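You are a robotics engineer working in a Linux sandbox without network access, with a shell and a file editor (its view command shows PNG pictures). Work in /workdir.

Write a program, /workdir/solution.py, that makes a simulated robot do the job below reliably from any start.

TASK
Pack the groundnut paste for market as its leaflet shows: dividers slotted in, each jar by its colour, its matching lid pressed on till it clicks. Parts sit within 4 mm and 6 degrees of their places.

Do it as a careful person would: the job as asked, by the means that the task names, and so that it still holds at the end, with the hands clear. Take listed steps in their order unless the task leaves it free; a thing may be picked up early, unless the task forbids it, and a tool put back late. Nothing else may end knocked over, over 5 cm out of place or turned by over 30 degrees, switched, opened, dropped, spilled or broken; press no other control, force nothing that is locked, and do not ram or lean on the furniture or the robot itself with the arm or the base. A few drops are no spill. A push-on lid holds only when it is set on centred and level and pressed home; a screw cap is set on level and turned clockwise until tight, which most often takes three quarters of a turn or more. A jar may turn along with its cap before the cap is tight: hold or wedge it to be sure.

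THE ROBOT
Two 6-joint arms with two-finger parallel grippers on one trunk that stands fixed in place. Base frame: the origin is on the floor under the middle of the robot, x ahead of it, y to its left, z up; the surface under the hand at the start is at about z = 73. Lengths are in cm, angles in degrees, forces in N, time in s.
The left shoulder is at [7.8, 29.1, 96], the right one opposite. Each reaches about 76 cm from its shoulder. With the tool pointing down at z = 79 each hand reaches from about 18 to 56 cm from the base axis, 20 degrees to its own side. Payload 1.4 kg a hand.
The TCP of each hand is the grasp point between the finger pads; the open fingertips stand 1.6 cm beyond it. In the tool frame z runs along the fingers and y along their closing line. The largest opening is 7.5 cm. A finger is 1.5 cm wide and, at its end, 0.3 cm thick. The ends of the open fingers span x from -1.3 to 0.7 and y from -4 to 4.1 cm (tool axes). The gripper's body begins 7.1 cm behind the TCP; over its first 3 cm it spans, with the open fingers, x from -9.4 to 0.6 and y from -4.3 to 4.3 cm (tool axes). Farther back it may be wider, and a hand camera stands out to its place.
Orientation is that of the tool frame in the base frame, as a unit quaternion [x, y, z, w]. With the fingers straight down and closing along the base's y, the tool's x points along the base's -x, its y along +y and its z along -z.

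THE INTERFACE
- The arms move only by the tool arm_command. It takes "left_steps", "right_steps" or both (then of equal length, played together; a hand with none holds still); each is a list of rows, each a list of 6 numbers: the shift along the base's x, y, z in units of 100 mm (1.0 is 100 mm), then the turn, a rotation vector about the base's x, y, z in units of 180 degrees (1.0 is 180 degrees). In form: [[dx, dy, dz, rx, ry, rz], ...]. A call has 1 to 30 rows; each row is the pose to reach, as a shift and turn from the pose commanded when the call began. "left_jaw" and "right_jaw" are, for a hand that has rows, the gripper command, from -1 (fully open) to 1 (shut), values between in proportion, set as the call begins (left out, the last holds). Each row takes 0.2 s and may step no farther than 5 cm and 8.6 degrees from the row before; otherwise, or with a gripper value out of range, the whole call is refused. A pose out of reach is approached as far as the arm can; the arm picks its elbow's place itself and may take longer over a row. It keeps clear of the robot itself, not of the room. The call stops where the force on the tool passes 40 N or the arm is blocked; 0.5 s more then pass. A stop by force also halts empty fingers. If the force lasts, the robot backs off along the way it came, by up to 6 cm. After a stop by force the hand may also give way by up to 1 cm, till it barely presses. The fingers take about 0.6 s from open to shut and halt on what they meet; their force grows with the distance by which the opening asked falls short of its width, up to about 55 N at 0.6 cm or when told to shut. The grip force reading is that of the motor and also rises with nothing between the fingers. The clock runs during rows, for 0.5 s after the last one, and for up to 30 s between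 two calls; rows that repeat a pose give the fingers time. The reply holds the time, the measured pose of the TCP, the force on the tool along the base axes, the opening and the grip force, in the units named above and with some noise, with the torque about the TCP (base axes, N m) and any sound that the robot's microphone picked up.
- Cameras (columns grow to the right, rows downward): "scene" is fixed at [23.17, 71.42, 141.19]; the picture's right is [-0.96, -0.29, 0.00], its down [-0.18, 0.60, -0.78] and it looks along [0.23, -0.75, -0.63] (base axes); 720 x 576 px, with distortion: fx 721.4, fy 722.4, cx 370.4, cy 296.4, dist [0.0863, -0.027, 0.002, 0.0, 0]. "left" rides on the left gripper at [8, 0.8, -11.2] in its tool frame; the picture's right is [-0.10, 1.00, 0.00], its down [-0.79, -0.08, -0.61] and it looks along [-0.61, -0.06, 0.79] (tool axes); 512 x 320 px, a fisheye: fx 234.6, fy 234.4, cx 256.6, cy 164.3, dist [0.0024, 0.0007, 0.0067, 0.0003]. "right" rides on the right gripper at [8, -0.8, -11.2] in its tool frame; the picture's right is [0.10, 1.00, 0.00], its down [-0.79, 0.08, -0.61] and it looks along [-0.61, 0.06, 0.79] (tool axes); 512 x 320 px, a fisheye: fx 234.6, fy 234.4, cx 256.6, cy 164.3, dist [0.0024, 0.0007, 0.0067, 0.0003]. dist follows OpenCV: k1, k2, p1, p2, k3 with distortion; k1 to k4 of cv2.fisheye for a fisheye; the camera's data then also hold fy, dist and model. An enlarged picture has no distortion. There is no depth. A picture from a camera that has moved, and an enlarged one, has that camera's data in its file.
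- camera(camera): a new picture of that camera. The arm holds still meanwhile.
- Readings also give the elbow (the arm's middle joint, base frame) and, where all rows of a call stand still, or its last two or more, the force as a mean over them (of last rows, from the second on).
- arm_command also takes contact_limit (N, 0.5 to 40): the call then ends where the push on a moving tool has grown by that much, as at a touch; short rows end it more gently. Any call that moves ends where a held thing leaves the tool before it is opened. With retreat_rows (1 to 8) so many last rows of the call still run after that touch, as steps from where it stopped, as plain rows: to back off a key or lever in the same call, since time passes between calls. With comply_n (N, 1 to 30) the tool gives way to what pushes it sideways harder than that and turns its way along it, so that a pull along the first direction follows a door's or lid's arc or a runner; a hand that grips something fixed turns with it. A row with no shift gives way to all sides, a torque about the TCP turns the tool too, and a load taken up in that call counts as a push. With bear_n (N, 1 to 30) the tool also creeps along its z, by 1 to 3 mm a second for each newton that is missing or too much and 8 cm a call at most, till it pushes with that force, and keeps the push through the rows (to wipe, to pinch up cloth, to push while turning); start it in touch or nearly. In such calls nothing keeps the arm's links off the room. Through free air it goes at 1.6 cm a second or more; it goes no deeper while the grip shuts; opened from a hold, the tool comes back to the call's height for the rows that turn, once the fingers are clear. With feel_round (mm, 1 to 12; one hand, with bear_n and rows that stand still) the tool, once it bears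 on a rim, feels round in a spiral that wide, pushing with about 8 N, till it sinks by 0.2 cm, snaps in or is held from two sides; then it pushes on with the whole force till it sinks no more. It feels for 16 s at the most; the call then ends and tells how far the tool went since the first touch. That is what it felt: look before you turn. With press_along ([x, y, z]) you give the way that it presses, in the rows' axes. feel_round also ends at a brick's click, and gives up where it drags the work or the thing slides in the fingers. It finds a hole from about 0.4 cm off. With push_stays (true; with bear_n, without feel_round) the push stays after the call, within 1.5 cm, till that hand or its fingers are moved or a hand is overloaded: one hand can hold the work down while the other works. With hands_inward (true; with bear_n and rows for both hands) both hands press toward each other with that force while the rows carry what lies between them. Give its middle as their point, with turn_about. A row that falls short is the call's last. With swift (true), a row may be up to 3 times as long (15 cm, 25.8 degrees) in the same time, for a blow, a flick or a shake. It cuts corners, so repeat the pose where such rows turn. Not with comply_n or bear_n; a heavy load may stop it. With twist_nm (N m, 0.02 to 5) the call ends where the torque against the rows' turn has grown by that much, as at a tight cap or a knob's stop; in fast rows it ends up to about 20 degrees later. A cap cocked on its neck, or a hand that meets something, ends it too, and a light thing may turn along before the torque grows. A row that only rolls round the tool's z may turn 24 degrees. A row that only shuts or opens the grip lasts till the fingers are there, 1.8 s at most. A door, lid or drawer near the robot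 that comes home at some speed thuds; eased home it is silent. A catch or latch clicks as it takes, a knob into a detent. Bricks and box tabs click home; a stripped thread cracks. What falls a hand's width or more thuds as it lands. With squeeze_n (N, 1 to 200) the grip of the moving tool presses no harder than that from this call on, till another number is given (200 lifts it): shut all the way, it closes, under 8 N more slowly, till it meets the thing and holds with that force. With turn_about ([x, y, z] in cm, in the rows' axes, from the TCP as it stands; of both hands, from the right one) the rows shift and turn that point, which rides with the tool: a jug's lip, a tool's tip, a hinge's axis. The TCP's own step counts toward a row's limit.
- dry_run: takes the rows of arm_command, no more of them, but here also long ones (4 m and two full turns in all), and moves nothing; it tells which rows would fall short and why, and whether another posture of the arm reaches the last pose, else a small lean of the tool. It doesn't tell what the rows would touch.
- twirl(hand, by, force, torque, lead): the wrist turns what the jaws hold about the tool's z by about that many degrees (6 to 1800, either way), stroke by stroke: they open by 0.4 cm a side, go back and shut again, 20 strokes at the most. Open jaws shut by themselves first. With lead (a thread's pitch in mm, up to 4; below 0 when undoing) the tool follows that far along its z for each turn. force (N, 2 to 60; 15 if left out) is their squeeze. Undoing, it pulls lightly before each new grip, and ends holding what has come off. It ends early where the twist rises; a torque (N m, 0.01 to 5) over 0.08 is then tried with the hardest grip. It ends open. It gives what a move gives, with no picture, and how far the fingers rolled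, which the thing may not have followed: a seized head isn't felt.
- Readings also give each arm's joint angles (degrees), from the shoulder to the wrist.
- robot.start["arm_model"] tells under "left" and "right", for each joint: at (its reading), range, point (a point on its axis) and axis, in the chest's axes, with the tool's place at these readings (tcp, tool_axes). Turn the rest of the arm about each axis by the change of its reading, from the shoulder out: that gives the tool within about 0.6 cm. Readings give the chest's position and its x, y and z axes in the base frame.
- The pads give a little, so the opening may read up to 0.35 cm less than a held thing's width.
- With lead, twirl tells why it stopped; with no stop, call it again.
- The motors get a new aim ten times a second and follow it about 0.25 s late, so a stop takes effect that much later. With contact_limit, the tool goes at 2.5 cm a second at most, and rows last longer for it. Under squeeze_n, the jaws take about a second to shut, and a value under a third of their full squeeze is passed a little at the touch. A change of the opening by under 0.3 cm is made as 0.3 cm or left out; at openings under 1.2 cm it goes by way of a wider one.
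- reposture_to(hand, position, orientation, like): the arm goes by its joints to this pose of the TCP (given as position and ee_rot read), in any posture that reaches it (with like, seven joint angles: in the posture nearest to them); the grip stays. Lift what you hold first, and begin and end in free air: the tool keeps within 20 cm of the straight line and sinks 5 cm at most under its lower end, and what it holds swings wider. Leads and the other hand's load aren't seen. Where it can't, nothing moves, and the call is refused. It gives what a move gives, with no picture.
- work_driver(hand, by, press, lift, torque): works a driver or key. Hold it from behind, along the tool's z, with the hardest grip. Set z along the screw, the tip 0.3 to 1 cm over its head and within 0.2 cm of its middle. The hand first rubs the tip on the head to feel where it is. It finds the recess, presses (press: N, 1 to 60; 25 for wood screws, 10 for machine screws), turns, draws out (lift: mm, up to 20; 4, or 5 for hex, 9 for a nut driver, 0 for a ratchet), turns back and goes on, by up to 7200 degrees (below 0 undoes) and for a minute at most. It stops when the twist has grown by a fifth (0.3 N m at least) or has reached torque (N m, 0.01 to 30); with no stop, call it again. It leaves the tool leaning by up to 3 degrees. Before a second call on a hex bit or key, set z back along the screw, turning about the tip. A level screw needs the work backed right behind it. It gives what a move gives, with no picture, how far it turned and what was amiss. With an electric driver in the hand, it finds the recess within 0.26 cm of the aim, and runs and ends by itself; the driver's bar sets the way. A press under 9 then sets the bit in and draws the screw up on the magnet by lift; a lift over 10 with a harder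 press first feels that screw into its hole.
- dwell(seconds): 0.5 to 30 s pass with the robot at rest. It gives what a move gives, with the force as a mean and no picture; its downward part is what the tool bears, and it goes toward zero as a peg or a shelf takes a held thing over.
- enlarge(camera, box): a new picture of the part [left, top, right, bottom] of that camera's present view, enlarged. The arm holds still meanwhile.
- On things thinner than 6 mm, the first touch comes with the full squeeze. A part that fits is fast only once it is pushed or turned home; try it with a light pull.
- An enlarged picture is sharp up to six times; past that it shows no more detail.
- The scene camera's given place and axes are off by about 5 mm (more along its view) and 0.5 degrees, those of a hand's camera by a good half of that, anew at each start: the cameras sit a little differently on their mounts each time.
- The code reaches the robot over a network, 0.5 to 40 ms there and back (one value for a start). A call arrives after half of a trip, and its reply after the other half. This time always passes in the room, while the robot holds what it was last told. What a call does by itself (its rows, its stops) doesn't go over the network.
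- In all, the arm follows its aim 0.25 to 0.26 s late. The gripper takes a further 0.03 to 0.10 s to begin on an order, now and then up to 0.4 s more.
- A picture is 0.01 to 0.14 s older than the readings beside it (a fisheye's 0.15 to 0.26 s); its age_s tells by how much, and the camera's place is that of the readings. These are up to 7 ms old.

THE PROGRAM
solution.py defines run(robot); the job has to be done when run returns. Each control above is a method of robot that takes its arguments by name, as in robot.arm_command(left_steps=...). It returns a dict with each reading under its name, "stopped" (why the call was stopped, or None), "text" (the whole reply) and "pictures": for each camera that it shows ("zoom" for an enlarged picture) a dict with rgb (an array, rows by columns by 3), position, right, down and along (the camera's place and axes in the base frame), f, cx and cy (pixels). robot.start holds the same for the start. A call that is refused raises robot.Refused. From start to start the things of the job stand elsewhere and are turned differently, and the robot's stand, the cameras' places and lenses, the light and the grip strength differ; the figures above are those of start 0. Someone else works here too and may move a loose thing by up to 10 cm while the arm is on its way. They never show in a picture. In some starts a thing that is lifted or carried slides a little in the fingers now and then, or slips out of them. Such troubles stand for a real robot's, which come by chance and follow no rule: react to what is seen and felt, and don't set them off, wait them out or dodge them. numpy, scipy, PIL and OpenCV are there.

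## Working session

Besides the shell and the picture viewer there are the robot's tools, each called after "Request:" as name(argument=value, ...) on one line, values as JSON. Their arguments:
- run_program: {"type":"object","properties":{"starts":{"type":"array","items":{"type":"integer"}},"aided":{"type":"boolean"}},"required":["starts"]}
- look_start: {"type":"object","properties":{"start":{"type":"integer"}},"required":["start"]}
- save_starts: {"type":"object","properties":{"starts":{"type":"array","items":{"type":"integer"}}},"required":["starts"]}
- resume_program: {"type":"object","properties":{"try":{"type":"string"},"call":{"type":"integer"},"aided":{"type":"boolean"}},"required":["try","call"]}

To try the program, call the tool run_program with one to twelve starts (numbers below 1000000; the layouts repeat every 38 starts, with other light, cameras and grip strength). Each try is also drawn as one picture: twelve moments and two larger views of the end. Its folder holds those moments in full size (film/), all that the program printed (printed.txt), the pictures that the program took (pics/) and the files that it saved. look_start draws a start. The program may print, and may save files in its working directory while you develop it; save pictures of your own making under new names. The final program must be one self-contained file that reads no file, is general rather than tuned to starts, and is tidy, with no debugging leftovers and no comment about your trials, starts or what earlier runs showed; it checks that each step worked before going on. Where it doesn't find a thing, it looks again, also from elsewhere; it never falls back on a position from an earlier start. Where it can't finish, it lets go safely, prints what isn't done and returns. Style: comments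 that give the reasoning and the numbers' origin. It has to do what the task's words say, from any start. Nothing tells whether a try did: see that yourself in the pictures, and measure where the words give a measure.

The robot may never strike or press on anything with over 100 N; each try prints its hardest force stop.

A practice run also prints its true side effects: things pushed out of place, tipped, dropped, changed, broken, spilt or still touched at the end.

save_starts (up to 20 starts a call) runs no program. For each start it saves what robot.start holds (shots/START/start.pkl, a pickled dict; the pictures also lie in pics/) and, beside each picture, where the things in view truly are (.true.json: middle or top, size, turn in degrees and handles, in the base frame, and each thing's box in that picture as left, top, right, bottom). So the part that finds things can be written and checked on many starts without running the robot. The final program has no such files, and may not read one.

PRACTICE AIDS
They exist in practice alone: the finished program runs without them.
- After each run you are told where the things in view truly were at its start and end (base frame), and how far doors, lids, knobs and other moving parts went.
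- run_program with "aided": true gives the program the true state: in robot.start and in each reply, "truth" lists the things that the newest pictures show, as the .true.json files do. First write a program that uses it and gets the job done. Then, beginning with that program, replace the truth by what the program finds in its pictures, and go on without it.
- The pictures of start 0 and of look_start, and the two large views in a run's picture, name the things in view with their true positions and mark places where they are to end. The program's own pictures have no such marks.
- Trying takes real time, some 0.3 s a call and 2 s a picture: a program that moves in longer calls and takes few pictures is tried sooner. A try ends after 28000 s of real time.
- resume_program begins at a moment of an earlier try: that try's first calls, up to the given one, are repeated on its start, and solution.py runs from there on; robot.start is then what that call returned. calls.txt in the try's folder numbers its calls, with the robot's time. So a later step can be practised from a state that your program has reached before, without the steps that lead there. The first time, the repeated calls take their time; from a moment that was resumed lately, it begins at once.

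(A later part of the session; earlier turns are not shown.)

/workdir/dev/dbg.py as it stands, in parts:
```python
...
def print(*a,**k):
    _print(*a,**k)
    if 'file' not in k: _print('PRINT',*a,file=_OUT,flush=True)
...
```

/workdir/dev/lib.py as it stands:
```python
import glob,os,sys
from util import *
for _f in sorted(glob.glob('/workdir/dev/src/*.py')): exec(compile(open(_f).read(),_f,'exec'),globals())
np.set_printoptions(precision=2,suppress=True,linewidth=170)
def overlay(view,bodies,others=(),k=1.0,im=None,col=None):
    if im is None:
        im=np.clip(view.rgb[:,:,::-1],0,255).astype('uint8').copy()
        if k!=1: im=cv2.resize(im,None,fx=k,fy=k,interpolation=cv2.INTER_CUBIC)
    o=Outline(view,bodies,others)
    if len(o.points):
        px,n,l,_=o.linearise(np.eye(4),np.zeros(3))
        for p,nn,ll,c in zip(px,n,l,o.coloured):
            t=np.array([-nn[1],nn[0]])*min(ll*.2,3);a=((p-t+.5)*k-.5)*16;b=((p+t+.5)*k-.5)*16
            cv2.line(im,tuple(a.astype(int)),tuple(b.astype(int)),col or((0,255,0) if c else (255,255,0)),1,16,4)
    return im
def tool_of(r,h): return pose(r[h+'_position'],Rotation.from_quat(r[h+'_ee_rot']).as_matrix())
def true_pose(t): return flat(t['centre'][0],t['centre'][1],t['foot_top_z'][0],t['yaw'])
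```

```bash
cd /workdir/dev; cat dbg.py; cat lg.py jl.py fs.py res.sh; ls ../runs/039_start20 | head -50
```

```text
# ---- development only
np.set_printoptions(precision=2,suppress=True,linewidth=200)
import pickle,sys,time,traceback,re
_N=[0];_LOG=[];_B=[];_OUT=open('log.txt','w');_T0=time.time()
def _overlay(view,bodies,others):
    im=np.clip(view.rgb[:,:,::-1],0,255).astype('uint8').copy()
    o=Outline(view,bodies,others)
    if len(o.points):
        px,n,l,_=o.linearise(np.eye(4),np.zeros(3))
        for p,nn,ll,c in zip(px,n,l,o.coloured):
            t=np.array([-nn[1],nn[0]])*min(ll*.15,2)
            cv2.line(im,tuple(((p-t)*16).astype(int)),tuple(((p+t)*16).astype(int)),(0,255,0) if c else (255,255,0),1,16,4)
    return im
def log(*a): print(*a,file=_OUT,flush=True)
_print=print
def print(*a,**k):
    _print(*a,**k)
    if 'file' not in k: _print('PRINT',*a,file=_OUT,flush=True)
def note(*a):
    if len(a)>1 and isinstance(a[1],Fit):
        f=a[1]
        if a[0].startswith('find'): return
        _N[0]+=1
        log(f'    [{_N[0]}] {a[0]} score {f.score:.2f} n {f.count} z {norm(f.z):.1f}',f.spread@f.z)
        im=_overlay(f.views[-1],[(f.motion@T,s) for T,s in f.bodies],f.others)
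        cv2.putText(im,f'{_N[0]} {a[0]} {f.score:.2f}',(3,14),0,.5,(0,255,0),1)
        cv2.imwrite(f'f{_N[0]:04d}.jpg',im,[1,80])
    elif a[0]=='calibrated': log('calibrated',a[1].name,a[1].offsets,a[2].state[12:],'mount',(inv(a[1].given_mount)@a[1].mount)[:3,3])
    elif a[0]=='map':
        log('map',' '.join(f'{t}({t.T[0,3]:.0f},{t.T[1,3]:.0f})' for t in a[1].things));snap(a[1])
    elif a[0]=='inspect':
        b=a[1];L=_truth();C=[flat(*t['centre'][:2],t['foot_top_z'][0],t['yaw']) for t in L if 'crate' in t['name']];o=''
        for t in b.packed():
            if t.kind in ROUND:
                o+=f" {t.kind[0]}{(misfit(t,b.crate.T@t.seat)[0]*10).round().astype(int)}"
                if C: o+=str(min((apply(inv(C[0]@t.seat),q['centre'])[:2]*10 for q in L if 'paste jar' in q['name']),key=norm).round().astype(int))
        log('INSPECT',re.sub(r'\[ ','[',re.sub(' +',' ',o)))
    elif a[0]=='places': _B[1:]=[a]
    elif a[0]=='trouble':
        tb=traceback.extract_tb(a[1].__traceback__);log('TROUBLE',a[1],[(x.name,x.lineno) for x in tb][-4:],'call',_B[0].robot.n)
    elif a[0]=='   misfit': log(' ',*a,_true_misfit(sys._getframe(1).f_locals['self']),_B[0].robot.n)
    elif a[0]=='PLAN': log(*a,'call',_B[0].robot.n);snap(_B[0])
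    else: log(' ',*a)
_locate=locate
def locate(*a):
    try: return _locate(*a)
    finally: log('  places',_B[-1][1],' '.join(f'{w:.1f}x{n}({p[0]:.0f},{p[1]:.0f})' for w,n,p in _B[-1][2][:5]))
_play=Arm.play
def _p(self,path,opening=None,**o):
    try:_play(self,path,opening,**o)
    finally:
        r=self.reply;t=r['text']
        _LOG.append((self.side,self.rest.copy(),self.joints.copy(),r[self.name+'_wrist_force'],r[self.name+'_ft_torque'],r['clock'],len(path),bool(self.held)))
        snd=[l for l in t.split('\n') if 'heard' in l.lower()]
        if snd or r['stopped']: log('  SOUND/STOP',snd,r['stopped'],r['clock'],'call',self.robot.n)
Arm.play=_p
class Proxy:
    def __init__(s,r): s.r=r;s.n=0;s.start=r.start;s.Refused=r.Refused;s.truth=None
    def __getattr__(s,k):
        f=getattr(s.r,k)
        def g(**a):
            s.n+=1;r=f(**a);s.truth=r.get('truth') or s.truth;return r
        return g
_init=Bench.__init__
def _i(self,robot): _init(self,robot);_B[:1]=[self]
Bench.__init__=_i
def snap(b,prefix='s',**extra):
    T=b.things;ix=lambda t:None if t is None else T.index(t)
    seats=[s for st in STEPS for s in st[2]]
    d=dict(n=b.robot.n,state=b.state,cov=b.cov,zone=b.zone,home=[t.home for t in T],things=[(t.kind,t.T,t.colour,ix(t.carrier),next((i for i,s in enumerate(seats) if s is t.seat),None)) for t in T],
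      arms=[(a.rest,a.unsure,a.mount,a.given_mount,ix(a.held),a.grip,a.hold and (a.hold.kind,a.hold.tilt,a.hold.along,a.hold.heading)) for a in b.arms])
    pickle.dump(dict(d,**extra),open(f'{prefix}{b.robot.n}.pkl','wb'))
def unsnap(robot,path):
    d=pickle.load(open(path,'rb'));st=robot.start;seats=[s for x in STEPS for s in x[2]]
    pic=dict(position=(0,0,0),right=(1,0,0),down=(0,1,0),along=(0,0,1),f=1,cx=0,cy=0,rgb=np.zeros((4,4,3)))
    robot.start=dict(st,pictures=dict(left=pic,right=pic));b=Bench(robot);b.state[:]=d['state'];b.cov=d['cov'];b.zone=d['zone'];robot.n=d["n"]
    b.things=[Thing(k,T,c) for k,T,c,_,_ in d['things']];b.crate=b.all('crate')[0]
    for t,h in zip(b.things,d['home'] if isinstance(d['home'],list) else [d['home']]): t.home=h
    for t,(_,_,_,c,s) in zip(b.things,d['things']): t.carrier=None if c is None else b.things[c];t.seat=None if s is None else seats[s]
    for a,(a.rest,a.unsure,a.mount,a.given_mount,h,a.grip,ho) in zip(b.arms,d['arms']):
        a.held=None if h is None else b.things[h];a.hold=ho and Hold(ho[0],(a,ho[1],ho[2]),ho[3])
    return b
def _truth():
    L=_B[0].robot.truth
    return (L['things'] if isinstance(L,dict) else L) or []
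_look=Arm.look
def _l(self,wide=False):
    v=_look(self,wide);b=_B[0]
    if len(b.things)>10 and not wide:
        f=sys._getframe(1);snap(b,'L',arm=self.name,joints=v.joints,opening=self.opening,truth=_truth(),who=(f.f_code.co_name,f.f_back.f_code.co_name,f.f_back.f_back.f_code.co_name),pushed=f.f_locals.get('pushed'),N=_N[0])
    return v
Arm.look=_l
def _true_misfit(s):
    L=_truth();k=s.thing.kind
    C=[flat(*t['centre'][:2],t['foot_top_z'][0],t['yaw']) for t in L if 'crate' in t['name']]
    def near(kind,p): return min((t for t in L if kind in t['name'] and 'rack' not in t['name']),key=lambda t:norm(t['centre']-p),default=None)
    h=(3.1 if k=='capped' else s.thing.height/2);t=near('jar' if k=='capped' else k,apply(s.thing.T,h*UP))
    if not C or not t: return ''
    P=C[0]@s.seat
    if s.jar: P[:3,3]=near('jar',apply(s.jar.T,3.1*UP))['centre']+UP*(LID_SEAT-3.1)
    return f"TRUE {apply(inv(P),t['centre'])-h*UP} tilt {t['tilt']} dz {np.diff(t['foot_top_z'])[0]-2*h:.1f} EST {apply(inv(s.place)@s.thing.T,h*UP)-h*UP}"
def judge(robot):
    if not robot.truth: return
    b=_B[0];a=b.arms[1]
    try: list(lookouts(b,[a],[(10,0,0)]))
    except Exception as e: log('judge',e)
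    L=robot.truth;L=L['things'] if isinstance(L,dict) else L
    C=[flat(*t['centre'][:2],TABLE,t['yaw']) for t in L if 'crate' in t['name']]
    if not C: return log('JUDGE no crate')
    o='';n=0
    for t in L:
        k=[k for k in('long','short','lid','jar') if k in t['name']]
        if not k or 'rack' in t['name']: continue
        k=k[0];p=apply(inv(C[0]),t['centre'])-UP*{'jar':JAR_H,'lid':LID_H}.get(k,BOARD_H)/2
        e=min((p-s[:3,3] for st in STEPS if st[0]==k for s in st[2]),key=norm)
        if norm(e)<3: n+=1;o+=f' {k[0]}{norm(e[:2])*10:.0f}/{e[2]*10:.0f}'+('!' if norm(e)>.37 else '')
    log('JUDGE',n,o);park(a)
def guarded(f):
    def run(robot):
        robot=Proxy(robot)
        try: f(robot)
        except Exception as e:
            tb=traceback.extract_tb(e.__traceback__);print('FAILED',repr(e),[(x.name,x.lineno) for x in tb][-5:])
        judge(robot)
        pickle.dump(_LOG,open('log.pkl','wb'));log('END calls',robot.n,'clock',_LOG[-1][5] if _LOG else 0,'real',round(time.time()-_T0),'cpu',round(time.process_time()))
    return run
run=guarded(run)
import sys,glob,re
# lg.py run_start from to : compact log between PLAN indices
d=sorted(glob.glob(f'/workdir/runs/{sys.argv[1]}'))[-1];L=open(d+'/log.txt').read().split('\n')
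P=[i for i,l in enumerate(L) if l.startswith('PLAN')]+[len(L)]
a=int(sys.argv[2]);b=int(sys.argv[3]) if len(sys.argv)>3 else a;lim=int(sys.argv[4]) if len(sys.argv)>4 else 40
o=[];cur=''
def num(s): return ' '.join(f'{float(x):.2g}' if abs(float(x))<1 else f'{float(x):.1f}' for x in s.split()).replace('0.','.').replace('-0 ','0 ')
for l in L[P[a]:P[min(b+1,len(P)-1)]]:
    m=re.match(r'\s+\[(\d+)\] (.*) score (\S+) n (\d+) z (\S+) \[(.*)\]',l)
    if m:
        v=[float(x) for x in m[6].split()];big=max(map(abs,v[:3]))>.8 or max(map(abs,v[3:]))>.3
        cur+=f"[{m[1]}]{''.join(w[0] for w in m[2].split())}{m[2][-1] if m[2][-1].isdigit() else ''} {m[3][1:]}/{m[4]}"+(f"({num(m[6])})" if big else '')+' '
    elif l.startswith('PRINT T'): pass
    else:
        o.append(cur+re.sub(r'\[([-\d. ]+)\]',lambda m:'['+num(m[1])+']',l.strip()).replace('misfit ','')[:170]);cur=''
print('\n'.join(o[:lim]))
from lib import *
import pickle
# jl.py run t0 t1 : the calls' readings between two clock times
L=pickle.load(open(f'/workdir/runs/{sys.argv[1]}/log.pkl','rb'))
np.set_printoptions(precision=1)
for s,rest,q,F,M,t,n,h in L:
    if float(sys.argv[2])<=t<=float(sys.argv[3]): print('LR'[s<0],t,n,'q',q.round().astype(int),'d',rest-q,forward(s,q)[:3,3],np.round(F).astype(int))
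import sys,glob
from util import *
# fs.py run n1 n2 ... (a-b ranges)  -> v/a.png
d=sorted(glob.glob(f'/workdir/runs/{sys.argv[1]}*'))[-1]
ns=[]
for a in sys.argv[2:]:
    ns+=list(range(int(a.split('-')[0]),int(a.split('-')[-1])+1))
ims=[cv2.imread(f'{d}/f{n:04d}.jpg') for n in ns];ims=[i for i in ims if i is not None]
sheet(ims,min(len(ims),3 if len(ims)<7 else 4),'/workdir/dev/v/a.png',1 if len(ims)<7 else .8)
#!/bin/bash
# res.sh run_start call [nsteps]: build a solution that resumes from a snapshot
cat > /workdir/dev/x_res.py <<F
def _r(robot):
    b=unsnap(robot,'/workdir/runs/$1/s$2.pkl')
    for l in [t for t in b.all('lid') if t.seat is not None]:
        j=min(b.all('jar'),key=lambda j:gap(j.seat,l.seat)[0]);c=Thing('capped',j.T,j.colour,b.crate);c.seat=j.seat
        b.things=[t for t in b.things if t not in(l,j)]+[c]
    for t in b.packed():
        if t.kind not in ROUND: t.T=b.crate.T@t.seat
    try:
        for st in [st for st in STEPS if b.open_seats(st[0],st[2]) and b.loose(st[0],st[1])][:${3:-9}]: pack(b,*st)
    except Trouble as t: print('Not finished',t)
    for a in b.arms: park(a)
run=guarded(_r)
F
/workdir/dev/mk.sh dbg.py x_res.py
L101.pkl
L104.pkl
L107.pkl
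L111.pkl
L114.pkl
L117.pkl
L122.pkl
L127.pkl
L130.pkl
L133.pkl
L137.pkl
L140.pkl
L143.pkl
L146.pkl
L150.pkl
L154.pkl
L158.pkl
L163.pkl
L166.pkl
L169.pkl
L172.pkl
L176.pkl
L180.pkl
L187.pkl
L190.pkl
L193.pkl
L197.pkl
L201.pkl
L204.pkl
L207.pkl
L210.pkl
L213.pkl
L217.pkl
L220.pkl
L223.pkl
L226.pkl
L230.pkl
L51.pkl
L54.pkl
L57.pkl
L61.pkl
L65.pkl
L68.pkl
L71.pkl
L74.pkl
L77.pkl
L82.pkl
L87.pkl
L90.pkl
L93.pkl
```

```bash
cd /workdir/dev; python3 lg.py 039_start20 3 6 60; ls ../runs/039_start20 | grep -v -E '^(L|f0|s[0-9])'; ls ../runs/039_start20/film; sed -n 222,236p ../runs/039_start20/calls.txt | cut -c1-250; grep ^map ../runs/039_start20/log.txt
```

```text
PLAN fetch [6.4 5.5] [1.1] left 32 call 163
[61]rl .86/53(0 0 0 1.1 -.71 .11) [62]rl .78/44 [63]rl .55/27 take miss [-.11 .03 -.15]
grip 5.38
[64]hrl .80/43(0 -.95 0 .04 0 .06) [65]hrl .80/45 PLAN red jar [32.7 36.2] [6.6 3.3] left 26 0.0 3 2.7 call 184
[66]rj .58/156(-.02 .12 0 .44 -.2 -.12) [67]yj .65/146(-.15 .15 0 1.0 -.25 -.07) [68]yj .74/177(-.07 .13 0 .4 -.18 -.2) [69]rj .59/158 [70]rj .65/151 take miss [-.11 .12 -.18]
grip 5.26
[71]hrj .71/139 [72]c0 .78/413 [73]hrj .65/134 [-.79 .23 8.7 -.79 .23 8.7] 0.4 TRUE [-.8 .2 8.6] tilt 1 dz -0.0 EST [-.78 .21 8.7] 201
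[74]c0 .74/413 [75]hrj .63/120 [-.28 -.28 6.2 -.28 -.28 6.2] 1.0 TRUE [-.3 -.3 6.1] tilt 1 dz 0.2 EST [-.24 -.24 6.2] 204
[76]c0 .71/415 [77]hrj .60/119 [-.29 -.23 4.2 -.29 -.23 4.2] 0.7 TRUE [-.3 -.2 4.1] tilt 1 dz 0.1 EST [-.27 -.21 4.2] 207
[78]c0 .67/411 [-.33 -.32 2.6 -.33 -.32 2.6] 1.3 TRUE [-.35 -.31 2.5] tilt 1 dz 0.1 EST [-.27 -.28 2.6] 210
[79]c0 .65/354 [-.15 .23 .07 -.15 .23 .07] 0.4 TRUE [-.2 .2 0] tilt 0 dz 0.0 EST [-.16 .21 .07] 213
[80]c0 .73/340 [81]rj .43/93 DONE red jar [-.19 .21 .1 -.19 .21 .1] 429.4
PLAN red jar [42.5 24.6] [0 3.3] left 12 0.0 -8 0.7 call 217
[82]rj .52/145(.08 .29 0 .44 -.34 -.11) [83]yj .71/33(.01 -.01 0 -.31 -.09 -.02) [84]yj .63/153(.23 .24 0 -.37 -.1 .06) [85]rj .55/165 [86]rj .54/141 take miss [-.1 .19 -.33]
grip 5.26
[87]hrj .58/131 SOUND/STOP [] stopped in row 8 (left hand): the held thing left the tool; the commanded pose is now the measured one 459.6 call 231
TROUBLE the left arm was stopped: stopped in row 8 (left hand): the held thing left the tool; the commanded pose is now the measured one [('travel', 1307), ('glide', 894)
places red jar 10.1x12(56,32)
TROUBLE a red jar is not to be seen [('recover', 2235), ('find_again', 1523), ('locate', 2328), ('locate', 1475)] call 274
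places red jar 10.1x12(56,32)
TROUBLE a red jar is not to be seen [('recover', 2235), ('find_again', 1523), ('locate', 2328), ('locate', 1475)] call 317
places red jar 9.8x12(56,32)
TROUBLE a red jar is not to be seen [('recover', 2235), ('find_again', 1523), ('locate', 2328), ('locate', 1475)] call 362
places red jar 9.8x12(56,30)
TROUBLE a red jar is not to be seen [('recover', 2235), ('find_again', 1523), ('locate', 2328), ('locate', 1475)] call 407
places red jar 9.9x12(56,32)
TROUBLE a red jar is not to be seen [('recover', 2235), ('find_again', 1523), ('locate', 2328), ('locate', 1475)] call 450
places red jar 10.0x12(56,32)
TROUBLE a red jar is not to be seen [('recover', 2235), ('find_again', 1523), ('locate', 2328), ('locate', 1475)] call 493
places red jar 10.2x12(56,32)
TROUBLE a red jar is not to be seen [('recover', 2235), ('find_again', 1523), ('locate', 2328), ('locate', 1475)] call 536
PRINT Gave up on the step of the red jars. Not done: red jars, yellow jars, red lids, yellow lids
JUDGE 4  l0/-0 s1/-0 s1/-0 j3/0
END calls 540 clock 883.4 real 999 cpu 125

calls.txt
film
film.png
log.pkl
log.txt
pics
printed.txt
solution.py
00_0s.png
01_28s.png
02_73s.png
03_128s.png
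04_195s.png
05_249s.png
06_365s.png
07_460s.png
08_578s.png
09_699s.png
10_860s.png
11_883s.png
222 440.9 s arm_command
223 440.9 s enlarge
224 447.6 s arm_command
225 448.4 s arm_command
226 448.4 s enlarge
227 451.3 s arm_command
228 455.0 s arm_command
229 455.7 s arm_command
230 455.7 s enlarge
231 459.6 s arm_command
232 462.9 s arm_command
233 463.6 s arm_command
234 464.3 s arm_command
235 464.3 s camera
236 466.4 s arm_command
map crate(48,6) leaflet(67,-1) rack(28,9) long divider(32,7) short divider(28,9) short divider(24,10) red jar(42,25) red jar(33,36) red jar(56,32) yellow jar(32,27) yellow jar(45,33) yellow jar(59,23) red lid(37,-12) red lid(41,-20) red lid(60,6) yellow lid(48,-9) yellow lid(28,-12) yellow lid(61,-17)
```

```bash
cd /workdir/dev; python3 - <<'E'
import cv2,numpy as np
a=[cv2.imread(f'../runs/039_start20/film/{n}.png') for n in ('07_460s','08_578s')]
print(a[0].shape)
cv2.imwrite('v/a.png',np.hstack(a))
E
ls ../runs/039_start20/pics | sed -n 1,400p | grep -E '^2(3|4|5|6|7)' | head -40
```

```text
(400, 640, 3)
232_zoom.json
232_zoom.png
235_zoom.json
235_zoom.png
239_zoom.json
239_zoom.png
242_zoom.json
242_zoom.png
245_zoom.json
245_zoom.png
249_zoom.json
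249_zoom.png
253_zoom.json
253_zoom.png
256_zoom.json
256_zoom.png
259_zoom.json
259_zoom.png
263_zoom.json
263_zoom.png
269_left.json
269_left.png
272_left.json
272_left.png
275_left.json
275_left.png
279_right.json
279_right.png
```

View /workdir/dev/v/a.png

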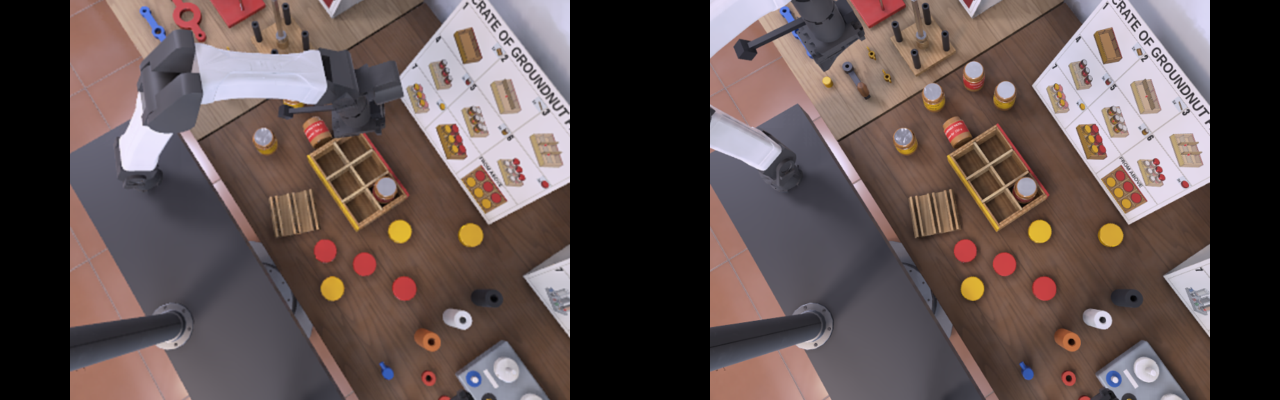

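```bash
cd /workdir/runs; for d in $(grep -l "held thing left" */log.txt); do echo == $d; grep -n -B3 -A3 "SOUND.*held thing left" $d | cut -c1-210; grep -n PLAN $d | awk -F: -v n=$(grep -n "SOUND.*held thing left" $d | head -1| cut -d: -f1) '$1<n' | tail -1; done; ls -d 0* | wc -l; grep -l "JUDGE" */log.txt | wc -l
```

```text
== 029_start9/log.txt
613-  grip 5.33
614-    [382] crate0 score 0.84 n 397 z 1.3 [ 0.37 -0.36  0.07 -0.    0.01  0.03]
615-     misfit [0.28 0.41 0.05 0.28 0.41 0.05] 0.7 TRUE [0.24 0.28 0.  ] tilt 0 dz 0.0 EST [0.26 0.44 0.05] 888
616:  SOUND/STOP [] stopped in row 8 (left hand): the held thing left the tool; the commanded pose is now the measured one 1722.3 call 889
617-PRINT Trouble: the left arm was stopped: stopped in row 8 (left hand): the held thing left the tool; the commanded pose is now the measured one.
618-TROUBLE the left arm was stopped: stopped in row 8 (left hand): the held thing left the tool; the commanded pose is now the measured one [('centre', 1676), ('ease', 877), ('_p', 1915), ('play', 845)] call 8
619-    [383] crate0 score 0.81 n 318 z 1.2 [ 0.16  0.35 -0.15 -0.16  0.32 -0.11]
606:PLAN fix [50.43  0.94] [ 0.  -3.3] left 19 0.0 -33 0.22886685007378801 call 870
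== 033_start25/log.txt
194-  take miss [-0.26 -0.02 -0.13]
195-  grip 5.22
196-    [118] held red jar score 0.70 n 128 z 0.7 [ 0.    0.11  0.    0.04  0.   -0.04]
197:  SOUND/STOP [] stopped in row 7 (left hand): the held thing left the tool; the commanded pose is now the measured one 632.1 call 312
198-PRINT Trouble: the left arm was stopped: stopped in row 7 (left hand): the held thing left the tool; the commanded pose is now the measured one.
199-TROUBLE the left arm was stopped: stopped in row 7 (left hand): the held thing left the tool; the commanded pose is now the measured one [('travel', 1279), ('glide', 885), ('_p', 2244), ('play', 856)] call 
200-  places red jar 1.5x4(61,14) 0.0x1(65,-17)
186:PLAN red jar [57.78 15.84] [6.6 3.3] left 32 0.0 -15 2.5 call 292
== 038_start6/log.txt
154-  take miss [-0.02 -0.07 -0.1 ]
155-  grip 5.28
156-    [92] held red jar score 0.54 n 115 z 0.6 [ 0.   -0.04  0.    0.01  0.   -0.05]
157:  SOUND/STOP [] stopped in row 5 (left hand): the held thing left the tool; the commanded pose is now the measured one 484.6 call 252
158-PRINT Trouble: the left arm was stopped: stopped in row 5 (left hand): the held thing left the tool; the commanded pose is now the measured one.
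159-TROUBLE the left arm was stopped: stopped in row 5 (left hand): the held thing left the tool; the commanded pose is now the measured one [('travel', 1297), ('glide', 891), ('_p', 2310), ('play', 862)] call 
160-  places red jar 6.7x9(39,28) 0.5x4(56,24)
147:PLAN red jar [53.01 24.09] [6.6 3.3] left 12 0.0 -7 0.6 call 233
== 039_start20/log.txt
138-  take miss [-0.1   0.19 -0.33]
139-  grip 5.26
140-    [87] held red jar score 0.58 n 131 z 0.3 [ 0.    0.1   0.   -0.02  0.    0.01]
141:  SOUND/STOP [] stopped in row 8 (left hand): the held thing left the tool; the commanded pose is now the measured one 459.6 call 231
142-PRINT Trouble: the left arm was stopped: stopped in row 8 (left hand): the held thing left the tool; the commanded pose is now the measured one.
143-TROUBLE the left arm was stopped: stopped in row 8 (left hand): the held thing left the tool; the commanded pose is now the measured one [('travel', 1307), ('glide', 894), ('_p', 2332), ('play', 865)] call 
144-  places red jar 10.1x12(56,32)
132:PLAN red jar [42.46 24.62] [0.  3.3] left 12 0.0 -8 0.7 call 217
106
64
```

```bash
cd /workdir/dev; grep ^map ../runs/039_start26/log.txt; python3 lg.py 039_start26 0 7 90
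```

```text
map crate(63,5) leaflet(81,1) rack(43,6) long divider(48,5) short divider(43,6) short divider(39,6) red jar(39,34) red jar(59,22) red jar(72,27) yellow jar(58,28) yellow jar(42,22) yellow jar(76,11) red lid(50,-10) red lid(56,-23) red lid(75,-4) yellow lid(45,-24) yellow lid(63,-13) yellow lid(70,-20)
PLAN shift crate [-2.7 -3.2] [16.0] left 26 call 55
[11]c0 .82/589 [12]rj .58/147(.05 .03 0 2.9 -1.2 .13) [13]yj .62/86(.01 .02 0 .58 .22 .14) [14]c0 .69/415 [15]c0 .61/340 take miss [-.1 .03 -.35]
[16]c0 .62/340 take miss [-.23 .06 -.36]
[17]c0 .61/340 take miss [-.01 -.02 -.06]
grip 1.09
[18]c0 .78/639 DONE (np.float64(0.19064143724117869), np.float64(0.6195730537559204))
hardest 2.647115849410465 [np.float64(3.1), np.float64(3.7), np.float64(3.8)]
PLAN long divider [47.6 5.2] [0 0] left 32 -7.0 -95 5.2 call 82
[19]r .84/485(.4 .39 -.57 .89 -.99 -.04) [20]rl .71/14(.02 -.02 0 .55 -.48 .18) TROUBLE the long divider needs another hold [('<genexpr>', 2246), ('advance', 2213), ('take', 1612), ('grip', 1577)] call 86
hardest 20.0 [np.float64(4.3), np.float64(5.1), np.float64(5.1)]
PLAN shift crate [.66 .76] [.62] left 19 call 88
[21]c0 .81/563 [22]rj .67/168 [23]c0 .76/392 [24]c0 .68/328 take miss [.09 .19 -.24]
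grip 1.09
[25]c0 .79/599(.21 .22 -.89 -.49 -.69 -.04) DONE (np.float64(0.841676765315205), np.float64(0.926207439514105))
hardest 20.0 [np.float64(4.3), np.float64(5.1), np.float64(5.1)]
PLAN shift crate [.47 .7] [.93] left 19 call 105
[26]c0 .82/542(-.09 -.08 .24 .17 .39 -.03) [27]rj .68/167(.05 .09 0 0 .34 -.01) [28]c0 .78/412 [29]c0 .69/341 take miss [-.14 -.01 -.36]
[30]c0 .68/338 take miss [-.07 .18 -.26]
grip 1.09
[31]c0 .78/607(.19 .34 -.96 -.52 -.72 -.03) DONE (np.float64(0.8903092017654909), np.float64(0.9957684249026261))
hardest 20.0 [np.float64(4.0), np.float64(4.3), np.float64(4.6)]
PLAN shift crate [1.1 3.8] [-31.0] left 26 call 127
[32]c0 .78/498(-.2 -.18 .13 .2 .4 .01) [33]rj .64/155 [34]c0 .74/411 [35]c0 .52/277 take miss [.05 -.13 -.01]
grip 1.09
[36]c0 .85/551(-.05 .25 .28 .31 -.26 .06) DONE (np.float64(0.4059883341279113), np.float64(0.285941789922272))
hardest 3.7070600747054545 [np.float64(3.6), np.float64(3.6), np.float64(3.8)]
PLAN long divider [48.5 4.2] [0 0] right 45 -7.0 84 7.5 call 146
[37]r .78/448(-.34 -.59 .17 .45 .32 -0) [38]ld .84/84 [39]ld .63/28 take miss [-.07 .03 .11]
grip 0.51
[40]hld .68/20 [41]c0 .78/633(.09 -.6 -.02 .41 -.04 0) [42]hld .75/42 [-.59 -.76 1.2 -.6 -.36 9.7] 1.4 TRUE [-.48 -.54 9.9] tilt 2 dz 0.6 EST [-.55 -.57 9.9] 164
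[43]c0 .82/679 [44]hld .77/63 [.4 .05 5.4 .4 -.06 5.6] 1.0 TRUE [.41 .01 5.5] tilt 1 dz 0.1 EST [.39 .02 5.5] 167
[45]c0 .81/664 [46]hld .76/66 [.09 .34 4.9 .09 .21 4.9] 0.1 TRUE [.12 .34 4.9] tilt 0 dz 0.1 EST [.09 .27 4.9] 170
[47]c0 .82/669 [48]hld .76/67 [.11 .02 4.3 .11 -.04 4.5] 0.4 TRUE [.19 .05 4.4] tilt 0 dz -0.0 EST [.1 -.01 4.4] 173
[49]c0 .77/650 [.03 -.06 3.0 .03 -.08 3.0] 0.3 TRUE [.12 -.07 3.0] tilt 0 dz 0.2 EST [.04 -.07 3.0] 176
[50]c0 .55/414 [-.04 -.02 -.03 -.04 -.04 -.02] 0.1 TRUE [0 0 -0] tilt 0 dz 0.0 EST [-.04 -.03 -.02] 180
[51]c0 .79/718 [52]ld .84/75 DONE long divider [-.03 .02 -.06 -.03 -.08 -.08] 429.9
PLAN short divider [44.7 4.9] [-3.3 0] left 26 -2.6 -96 2.7 call 185
[53]r .86/409(.26 .33 -.46 -1.1 -.48 -.07) [54]sd .86/89 [55]sd .82/90 take miss [.05 .12 -.24]
grip 0.51
[56]hsd .61/38 [57]c0 .86/842(.06 .16 .39 .37 -.11 .23) [58]hsd .61/65 [-.02 -.52 9.6 -.03 -.93 9.9] 1.5 TRUE [-.16 -.76 9.8] tilt 1 dz 0.3 EST [-.07 -.73 9.8] 203
[59]c0 .85/779 [60]hsd .63/100 [.15 -.03 6.9 .15 -.03 7.0] 0.9 TRUE [.07 -.07 7.0] tilt 1 dz 0.1 EST [.13 -.05 7.0] 206
[61]c0 .79/711 [62]hsd .64/98 [.05 -.08 4.6 .05 -.12 4.5] 0.4 TRUE [-.03 -.1 4.6] tilt 1 dz 0.2 EST [.06 -.11 4.6] 209
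[63]c0 .77/649 [.95 -.16 3.5 .95 -.26 3.9] 1.7 TRUE [.82 -.18 3.7] tilt 1 dz 0.2 EST [.9 -.21 3.7] 212
TROUBLE the short divider is jammed [('advance', 2214), ('deliver', 2171), ('slot_in', 1786), ('draw_out', 1768)] call 214
PLAN short divider [63.6 7.8] [-3.3 0] left 32 -2.6 -17 2.8 call 216
[64]c0 .83/812 [65]rj .57/104(.09 -.09 0 .6 0 .11) [66]yj .63/77(.03 .05 0 .82 -.99 .19) [67]c0 .80/710 [68]c0 .77/638 take miss [.14 .13 .02]
grip 0.0
TROUBLE the fingers closed to 0.0 cm on the short divider [('<genexpr>', 2246), ('advance', 2213), ('take', 1612), ('grip', 1600)] call 228
```

```bash
cd /workdir/dev; sed -n 203,216p ../runs/039_start26/calls.txt; python3 jl.py 039_start26 478 530; python3 lg.py 039_start26 8 12 75
```

```text
203 465.9 s enlarge
204 470.7 s arm_command
205 471.4 s arm_command
206 471.4 s enlarge
207 476.8 s arm_command
208 477.5 s arm_command
209 477.5 s enlarge
210 483.6 s arm_command
211 484.4 s arm_command
212 484.4 s enlarge
213 488.6 s arm_command
214 492.3 s arm_command
215 493.4 s arm_command
216 496.3 s arm_command
L 483.6 25 q [-20  69  37  50   2   7] d [ 0.   0.5  0.1  1.1 -0.1  0.2] [60.  10.8 80.1] [-7  3  0]
L 484.4 1 q [-20  69  37  50   2   7] d [ 0.   0.5  0.1  1.1 -0.1  0.2] [60.  10.8 80.1] [-7  3  0]
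L 488.6 16 q [-20  69  37  54   2   7] d [ 0.1 -0.6 -0.8  0.5 -0.1  0.1] [58.9 11.2 80.5] [ 2 -2 -1]
L 492.3 16 q [-20  68  40  49   2   7] d [0.1 0.6 0.  0.8 0.1 0. ] [59.6 10.8 80.1] [-8  3  0]
L 493.4 3 q [-20  68  40  49   1   7] d [ 0.   1.  -0.7  1.2  0.2  0.1] [59.6 10.9 80.1] [-2  0  0]
L 496.3 12 q [-20  68  32  56   1   7] d [ 0.  -0.8  1.5 -0.1 -0.   0. ] [59.9 10.8 83.3] [ 8 -3  1]
L 497.7 3 q [-20  60  46  48   2   7] d [-0.1 -0.5 -0.8 -0.3  0.5 -0.3] [59.4 10.8 84.8] [-4  1  0]
L 498.5 1 q [-20  60  46  48   2   7] d [-0.1 -0.5 -0.8 -0.2  0.4 -0.3] [59.5 10.8 84.9] [-6  2 -2]
L 499.2 1 q [-20  60  45  48   2   7] d [-0.1 -0.6 -0.3 -0.5  0.4 -0.3] [59.5 10.8 85. ] [-8  3 -3]
L 499.9 1 q [-20  60  45  48   2   7] d [-0.1 -0.6 -0.3 -0.6  0.4 -0.3] [59.5 10.8 85. ] [-7  3 -2]
L 504.9 17 q [-20  60  52  41   2   7] d [ 0.  -0.1 -0.3  0.2 -0.1 -0. ] [59.7 10.6 82.5] [ 4 -1  1]
L 505.6 1 q [-20  60  52  41   2   7] d [ 0.  -0.  -0.1  0.1 -0.  -0. ] [59.7 10.6 82.5] [ 3 -1  1]
L 512.2 27 q [-20  61  56  35   2   7] d [ 0.   0.1 -0.4  0.4 -0.1 -0. ] [59.6 10.6 79.7] [ 4 -1  0]
L 512.9 1 q [-20  61  56  35   2   7] d [ 0.   0.1 -0.4  0.4 -0.1 -0.1] [59.6 10.6 79.7] [2 0 0]
L 515.5 7 q [-20  61  56  35   2   7] d [-0.   0.   0.2  0.2 -0.2  0. ] [59.8 10.6 80. ] [-6  3  0]
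L 516.8 3 q [-20  61  56  35   2   7] d [-0.   0.3 -0.3  0.7 -0.2  0. ] [59.8 10.6 80. ] [ 3 -1  0]
L 519.5 11 q [-20  59  52  40   2   7] d [-0.1 -0.5  0.2  0.3  0.   0.1] [59.9 10.6 82.7] [ 2 -2 -1]
L 522.6 12 q [-23  52  55  77   0 -45] d [-0.4 -1.8  1.1  0.4 -0.5 -0.9] [46.9 16.  87.1] [12 -4  1]
L 525.5 12 q [-23  50  56  78   0 -46] d [-0.2 -0.  -0.   0.1  0.2  0.2] [46.5 15.8 87.9] [ 3 -1  0]
L 526.2 1 q [-23  50  56  78   0 -46] d [-0.1 -0.   0.   0.   0.1  0.1] [46.5 15.8 87.9] [ 4 -1  1]
L 529.0 9 q [-23  50  57  78   0   2] d [ 0.5 -0.9  1.  -0.6  0.1  0.8] [43.7 13.7 87.8] [ 6 -4  1]
PLAN short divider [39.5 4.9] [-3.3 0] left 26 -2.6 -96 2.4 call 242
[73]r .77/403 [74]sd .80/82 [75]sd .76/81 take miss [.15 -.01 .1]
grip 0.51
[76]hsd .64/37 [77]c0 .85/785(.12 -.02 .27 .75 .09 .25) [78]hsd .65/69 [.1 -.92 9.7 .09 -1.2 1.2] 2.3 TRUE [-.09 -1.1 1.0] tilt 2 dz 0.5 EST [.02 -1.1 1.0] 259
[79]c0 .82/738(-.04 -.05 .08 .64 -.11 .19) [80]hsd .61/92 [-.31 -.14 6.0 -.31 -.2 5.8] 0.6 TRUE [-.44 -.11 5.9] tilt 1 dz 0.2 EST [-.29 -.18 5.9] 262
[81]c0 .84/746 [82]hsd .54/75 [.06 -.31 5.3 .06 -.37 5.4] 0.5 TRUE [-.07 -.32 5.4] tilt 1 dz -0.0 EST [.05 -.33 5.4] 265
[83]c0 .83/695 [84]hsd .54/74 [.07 -.38 5.0 .07 -.43 5.1] 0.4 TRUE [-.05 -.41 5.1] tilt 1 dz -0.0 EST [.06 -.39 5.1] 268
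[85]c0 .82/686 [86]hsd .57/80 [.27 -.3 5.2 .27 -.34 5.3] 0.7 TRUE [.12 -.27 5.2] tilt 1 dz 0.1 EST [.25 -.31 5.2] 271
[87]c0 .81/674 [88]hsd .60/88 [.01 -.4 4.7 .01 -.47 4.7] 0.3 TRUE [-.07 -.32 4.6] tilt 1 dz 0.1 EST [.01 -.42 4.7] 274
[89]c0 .79/653(.16 .03 -.41 -.02 .31 -.03) [.73 -.53 3.6 .72 -.47 3.9] 1.3 TRUE [.66 -.51 3.8] tilt 2 dz 0.4 EST [.69 -.49 3.7] 277
[90]c0 .78/644(.03 -.03 -.72 -.16 .44 -0) [91]hsd .65/35 [-.23 -.54 4.0 -.23 -.45 3.8] 0.9 TRUE [-.32 -.37 4.0] tilt 1 dz 0.1 EST [-.2 -.48 3.9] 281
[92]c0 .80/675(.03 -.05 -.99 -.14 .48 -.01) [93]hsd .66/66 [-.24 -.48 4.6 -.24 -.39 4.5] 0.6 TRUE [-.27 -.35 4.6] tilt 1 dz -0.0 EST [-.23 -.42 4.5] 284
[94]c0 .80/689(.1 -.05 -.59 -.11 .36 -0) [95]hsd .66/98 [-.18 -.4 4.6 -.18 -.48 4.5] 0.7 TRUE [-.37 -.38 4.6] tilt 1 dz -0.0 EST [-.18 -.42 4.5] 287
[96]c0 .80/686 [97]hsd .64/95 [-.19 -.39 4.6 -.19 -.5 4.5] 0.7 TRUE [-.37 -.38 4.6] tilt 1 dz 0.1 EST [-.19 -.42 4.6] 290
[98]c0 .76/638(.08 -.07 -1.0 .07 .52 -0) [-.14 -.54 3.8 -.14 -.4 3.9] 0.5 TRUE [-.29 -.45 3.9] tilt 1 dz 0.2 EST [-.16 -.46 3.8] 293
[99]c0 .79/671(.07 -.06 -.94 .12 .56 .03) [100]hsd .60/30 [-.22 -.44 4.5 -.22 -.35 4.5] 0.3 TRUE [-.33 -.36 4.6] tilt 0 dz -0.0 EST [-.21 -.39 4.5] 297
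[101]c0 .80/684(.1 -.07 -.65 .03 .4 .02) [102]hsd .61/59 [-.25 -.38 4.6 -.25 -.46 4.5] 0.6 TRUE [-.33 -.36 4.6] tilt 1 dz -0.0 EST [-.24 -.4 4.5] 300
[103]c0 .80/694 [104]hsd .62/89 [-.24 -.38 4.6 -.25 -.48 4.5] 0.6 TRUE [-.29 -.45 4.6] tilt 1 dz -0.0 EST [-.24 -.41 4.6] 303
[105]c0 .80/690(.04 -.04 -.53 .09 .33 .02) [106]hsd .62/90 [-.15 -.36 4.7 -.15 -.42 4.7] 0.6 TRUE [-.23 -.33 4.7] tilt 1 dz 0.1 EST [-.15 -.37 4.7] 306
[107]c0 .80/663(-.02 -.11 -1.1 .17 .68 -.04) [.15 -.54 3.8 .15 -.41 3.9] 0.6 TRUE [-.03 -.45 3.9] tilt 1 dz 0.2 EST [.13 -.47 3.9] 309
[108]c0 .79/696(.08 -.02 -.93 .13 .63 .02) [109]hsd .59/31 [.04 -.37 4.8 .04 -.34 4.8] 0.4 TRUE [-.05 -.23 4.9] tilt 1 dz 0.1 EST [.04 -.34 4.8] 313
[110]c0 .79/686(.07 -.02 -.58 .07 .52 .02) [111]hsd .62/60 [-.11 -.34 4.7 -.11 -.44 4.6] 0.5 TRUE [-.21 -.4 4.7] tilt 1 dz -0.0 EST [-.11 -.38 4.7] 316
[112]c0 .77/675(.06 -.04 -.76 .19 .59 .02) [113]hsd .63/92 [-.32 -.38 4.7 -.32 -.35 4.7] 0.3 TRUE [-.43 -.37 4.7] tilt 0 dz 0.1 EST [-.32 -.36 4.7] 319
[114]c0 .82/694(.05 -.17 -.79 .41 .77 -.05) [115]hsd .62/90 [-.19 -.3 5.0 -.19 -.26 5.1] 0.2 TRUE [-.29 -.31 5.1] tilt 0 dz 0.1 EST [-.19 -.28 5.1] 322
[116]c0 .80/621(.07 -.22 -1.2 .45 .88 -.06) TROUBLE the crate has moved by 3 cm and 6 degrees [('deliver', 2171), ('slot_in', 1781), ('enter', 1734), ('look', 1696)] call 325
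hardest 20.0 [2.5]
[117]c0 .85/697(-.19 .11 -.98 .27 .17 .1) [118]hsd .61/91 [-.44 1.1 7.6 -.44 1.2 7.5] 1.8 TRUE [-.49 1.1 7.5] tilt 2 dz 0.2 EST [-.42 1.1 7.5] 329
[119]c0 .83/699 [120]hsd .58/89 [.24 1.1 7.0 .24 1.3 7.2] 2.0 TRUE [.23 1.1 7.1] tilt 2 dz 0.2 EST [.22 1.2 7.1] 332
[121]c0 .81/648 [122]hsd .57/87 [-.1 .57 4.7 -.1 .68 4.5] 0.9 TRUE [-.08 .57 4.6] tilt 1 dz 0.2 EST [-.09 .6 4.6] 335
[123]c0 .81/626 [124]hsd .57/89 [-.23 .2 4.3 -.24 .24 4.1] 0.7 TRUE [-.25 .18 4.2] tilt 1 dz 0.2 EST [-.21 .21 4.2] 338
[125]c0 .81/627 [.75 .08 3.5 .75 .02 3.8] 1.4 TRUE [.81 -.04 3.6] tilt 2 dz 0.3 EST [.71 .05 3.7] 341
[126]c0 .81/592 [127]hsd .64/34 [-.56 .12 3.9 -.56 .16 3.7] 1.0 TRUE [-.53 .07 3.8] tilt 1 dz 0.3 EST [-.53 .13 3.8] 345
[128]c0 .80/618 [129]hsd .64/66 [-.27 .09 4.4 -.27 .13 4.3] 0.4 TRUE [-.3 .05 4.3] tilt 1 dz 0.1 EST [-.26 .1 4.4] 348
[130]c0 .81/608 [-.08 .09 3.2 -.08 .12 3.3] 0.3 TRUE [-.08 .03 3.2] tilt 0 dz -0.0 EST [-.09 .1 3.3] 351
[131]c0 .80/477 [-.13 .13 .52 -.13 .06 .45] 0.4 TRUE [-.08 .03 .4] tilt 1 dz 0.1 EST [-.12 .08 .49] 354
[132]c0 .81/477 [.06 .06 .03 .06 .04 .05] 0.1 TRUE [.03 -.12 -0] tilt 0 dz 0.0 EST [.05 .05 .04] 357
[133]c0 .85/655 [134]sd .88/63 DONE short divider [.01 .04 -.03 .01 .06 -.03] 769.5
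PLAN short divider [64.8 1.5] [-3.3 0] left 32 -2.6 -23 2.6 call 362
[135]c0 .86/736 [136]rj .52/113(-.09 .04 0 1.2 1.4 -.04) [137]yj .69/60(.03 .03 0 -.16 -1.4 -.02) [138]c0 .85/754 [139]c0 .78/631 take miss [.08 .07 -.18]
grip 0.48
[140]hsd .48/23 [141]c0 .88/827(-.13 .27 1.4 -.42 .44 .06) [142]hsd .47/40 [.96 .16 7.7 .95 -.07 7.8] 0.5 TRUE [.01 -.1 6.9] tilt 13 dz 3.0 EST [.94 .03 7.7] 381
[143]c0 .87/798(-.2 .07 1.3 -.26 .42 .03) [144]hsd .46/56 [-.1 -.05 6.3 -.1 -.18 6.2] 0.4 TRUE [-1.0 -.16 5.4] tilt 11 dz 2.5 EST [-.09 -.12 6.3] 384
[145]c0 .84/757(-.21 .05 2.7 -.58 .58 .01) [146]hsd .42/46 [1.0 -.04 5.1 .99 -.55 5.4] 1.2 TRUE [-.01 -.36 4.4] tilt 12 dz 2.8 EST [.96 -.3 5.3] 387
[147]c1 .87/759(-.22 -.14 4.7 -1.3 .93 .06) [148]hsd .44/52 [1.1 .05 4.5 1.0 -.66 4.5] 0.3 TRUE [.14 -.36 3.7] tilt 11 dz 2.4 EST [1.1 -.32 4.5] 390
[149]c1 .86/743(-.19 -.12 4.3 -2.0 1.1 .03) [150]hsd .48/56 [.92 .04 4.8 .92 -.19 4.7] 0.1 TRUE [-.1 -.22 3.9] tilt 11 dz 2.4 EST [.92 -.08 4.8] 393
[151]c1 .86/775(-.14 -.19 5.0 -2.2 1.1 .07) TROUBLE the crate has moved by 4 cm and 8 degrees [('enter', 1732), ('hover', 1718), ('lower', 1724), ('look', 1696)] call 396
[152]c0 .88/788(-.18 -.21 3.5 -1.6 .72 .14) [153]hsd .47/56 [-.16 .05 7.3 -.16 -.13 7.0] 1.4 TRUE [-1.2 -.08 6.2] tilt 9 dz 2.1 EST [-.11 -.05 7.1] 401
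[154]c0 .85/785 [155]hsd .44/50 [.01 .03 6.2 .01 .02 6.2] 0.1 TRUE [-1.0 -.04 5.3] tilt 10 dz 2.3 EST [.01 .02 6.2] 404
[156]c0 .85/751 [157]hsd .43/47 [.36 -.06 5.6 .36 -.1 5.9] 1.1 TRUE [-.76 -.19 4.7] tilt 8 dz 1.8 EST [.32 -.08 5.7] 407
[158]c0 .85/746 [159]hsd .46/47 [.44 -.02 5.3 .43 -.07 5.6] 1.1 TRUE [-.76 -.19 4.4] tilt 6 dz 1.3 EST [.4 -.05 5.5] 410
[160]c0 .84/745 [161]hsd .40/38 [.47 .01 5.2 .47 -.05 5.5] 1.1 TRUE [-.76 -.19 4.3] tilt 5 dz 1.1 EST [.44 -.02 5.4] 413
[162]c0 .84/733 [163]hsd .37/36 [.25 .01 5.1 .25 -.01 5.2] 0.7 TRUE [-.98 -.13 4.1] tilt 3 dz 0.7 EST [.23 0 5.2] 416
[164]c0 .85/722 [.69 .05 3.9 .68 .02 4.3] 1.9 TRUE [-.88 -.11 2.9] tilt 9 dz 2.1 EST [.62 .03 4.1] 419
TROUBLE the short divider is jammed [('advance', 2205), ('deliver', 2171), ('slot_in', 1786), ('draw_out', 1768)] call 421
PLAN short divider [6.5 12.6] [-3.3 0] left 26 -2.6 -16 1.3 call 425
[165]c0 .84/816 [166]rj .51/115 [167]c0 .84/768 [168]c0 .80/689 take miss [.22 -.05 .15]
grip 0.45
[169]hsd .36/16 [170]c0 .84/793 [171]hsd .37/34 [-.64 .14 6.8 -.65 .08 6.3] 1.9 TRUE [-2.8 -.02 5.0] tilt 20 dz 4.3 EST [-.59 .11 6.6] 442
[172]c0 .85/759 [173]hsd .38/50 [-.18 0 6.0 -.18 -.02 5.8] 0.7 TRUE [-2.3 -.11 4.3] tilt 18 dz 4.0 EST [-.16 -.02 5.9] 445
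[174]c0 .83/712 [175]hsd .42/56 [-.04 -.02 4.8 -.04 -.02 4.8] 0.3 TRUE [-2.2 -.09 3.2] tilt 18 dz 3.9 EST [-.03 -.02 4.8] 448
[176]c0 .83/712 [.65 .01 3.9 .64 -.03 4.3] 1.8 TRUE [-1.6 -.06 2.4] tilt 16 dz 3.5 EST [.59 -.01 4.1] 451
[177]c0 .83/708 [178]hsd .39/18 [-.29 0 4.8 -.29 -.03 4.7] 0.1 TRUE [-2.5 -.15 3.1] tilt 17 dz 3.8 EST [-.28 -.01 4.8] 455
[179]c0 .82/702 [.55 -.01 3.9 .54 -.03 4.3] 1.9 TRUE [-1.7 -.18 2.4] tilt 16 dz 3.6 EST [.49 -.03 4.1] 458
[180]c0 .82/706 [181]hsd .38/18 [-.46 .01 4.7 -.46 0 4.6] 0.4 TRUE [-2.7 -.1 3.1] tilt 18 dz 4.0 EST [-.45 .01 4.7] 461
[182]c0 .83/704 [.5 .01 3.9 .49 0 4.4] 2.2 TRUE [-1.7 -.08 2.4] tilt 16 dz 3.6 EST [.43 0 4.2] 464
[183]c0 .83/712 [184]hsd .39/18 [-.27 0 4.8 -.27 -.02 4.8] 0.1 TRUE [-2.4 -.13 3.1] tilt 18 dz 3.9 EST [-.27 -.01 4.8] 467
[185]c0 .81/701 [.45 -.01 3.9 .44 -.01 4.4] 2.2 TRUE [-1.7 -.18 2.4] tilt 16 dz 3.5 EST [.38 -.01 4.2] 470
[186]c0 .85/809 [187]hsd .37/17 [-.44 .03 7.1 -.44 .05 6.8] 1.6 TRUE [-2.6 -.08 5.3] tilt 20 dz 4.3 EST [-.39 .03 7.0] 474
[188]c0 .84/757 [189]hsd .40/34 [.06 -.1 6.4 .06 -.1 6.4] 0.1 TRUE [-2.1 -.27 4.7] tilt 17 dz 3.8 EST [.07 -.1 6.4] 477
[190]c0 .82/702 [191]hsd .48/49(.01 5.6 .03 -.9 .08 -.21) [.07 .09 5.5 0 .05 4.1] 5.9 TRUE [-2.5 -.15 2.9] tilt 16 dz 3.5 EST [.22 .07 4.8] 480
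[192]c0 .76/675 [193]hsd .50/50 [-.22 .1 5.2 -.22 .05 5.3] 0.6 TRUE [-2.9 -.14 3.0] tilt 12 dz 2.7 EST [-.24 .07 5.2] 483
[194]c0 .80/693 [1.0 .04 4.5 1.0 .06 5.3] 3.2 TRUE [-1.7 -.18 2.4] tilt 16 dz 3.5 EST [.92 .04 4.9] 486
[195]c0 .75/670 [196]hsd .46/18 [-.01 .07 4.9 -.01 .05 5.4] 1.9 TRUE [-2.8 -.22 2.8] tilt 17 dz 3.9 EST [-.07 .05 5.1] 489
[197]c0 .77/677 [198]hsd .51/36 [-.23 .05 5.1 -.23 .06 5.3] 1.0 TRUE [-3.1 -.18 3.0] tilt 18 dz 4.1 EST [-.26 .05 5.2] 492
[199]c0 .78/684 [200]hsd .51/53 [-.1 .04 5.1 -.1 .08 5.3] 1.0 TRUE [-2.9 -.14 2.9] tilt 18 dz 4.0 EST [-.13 .05 5.2] 495
```

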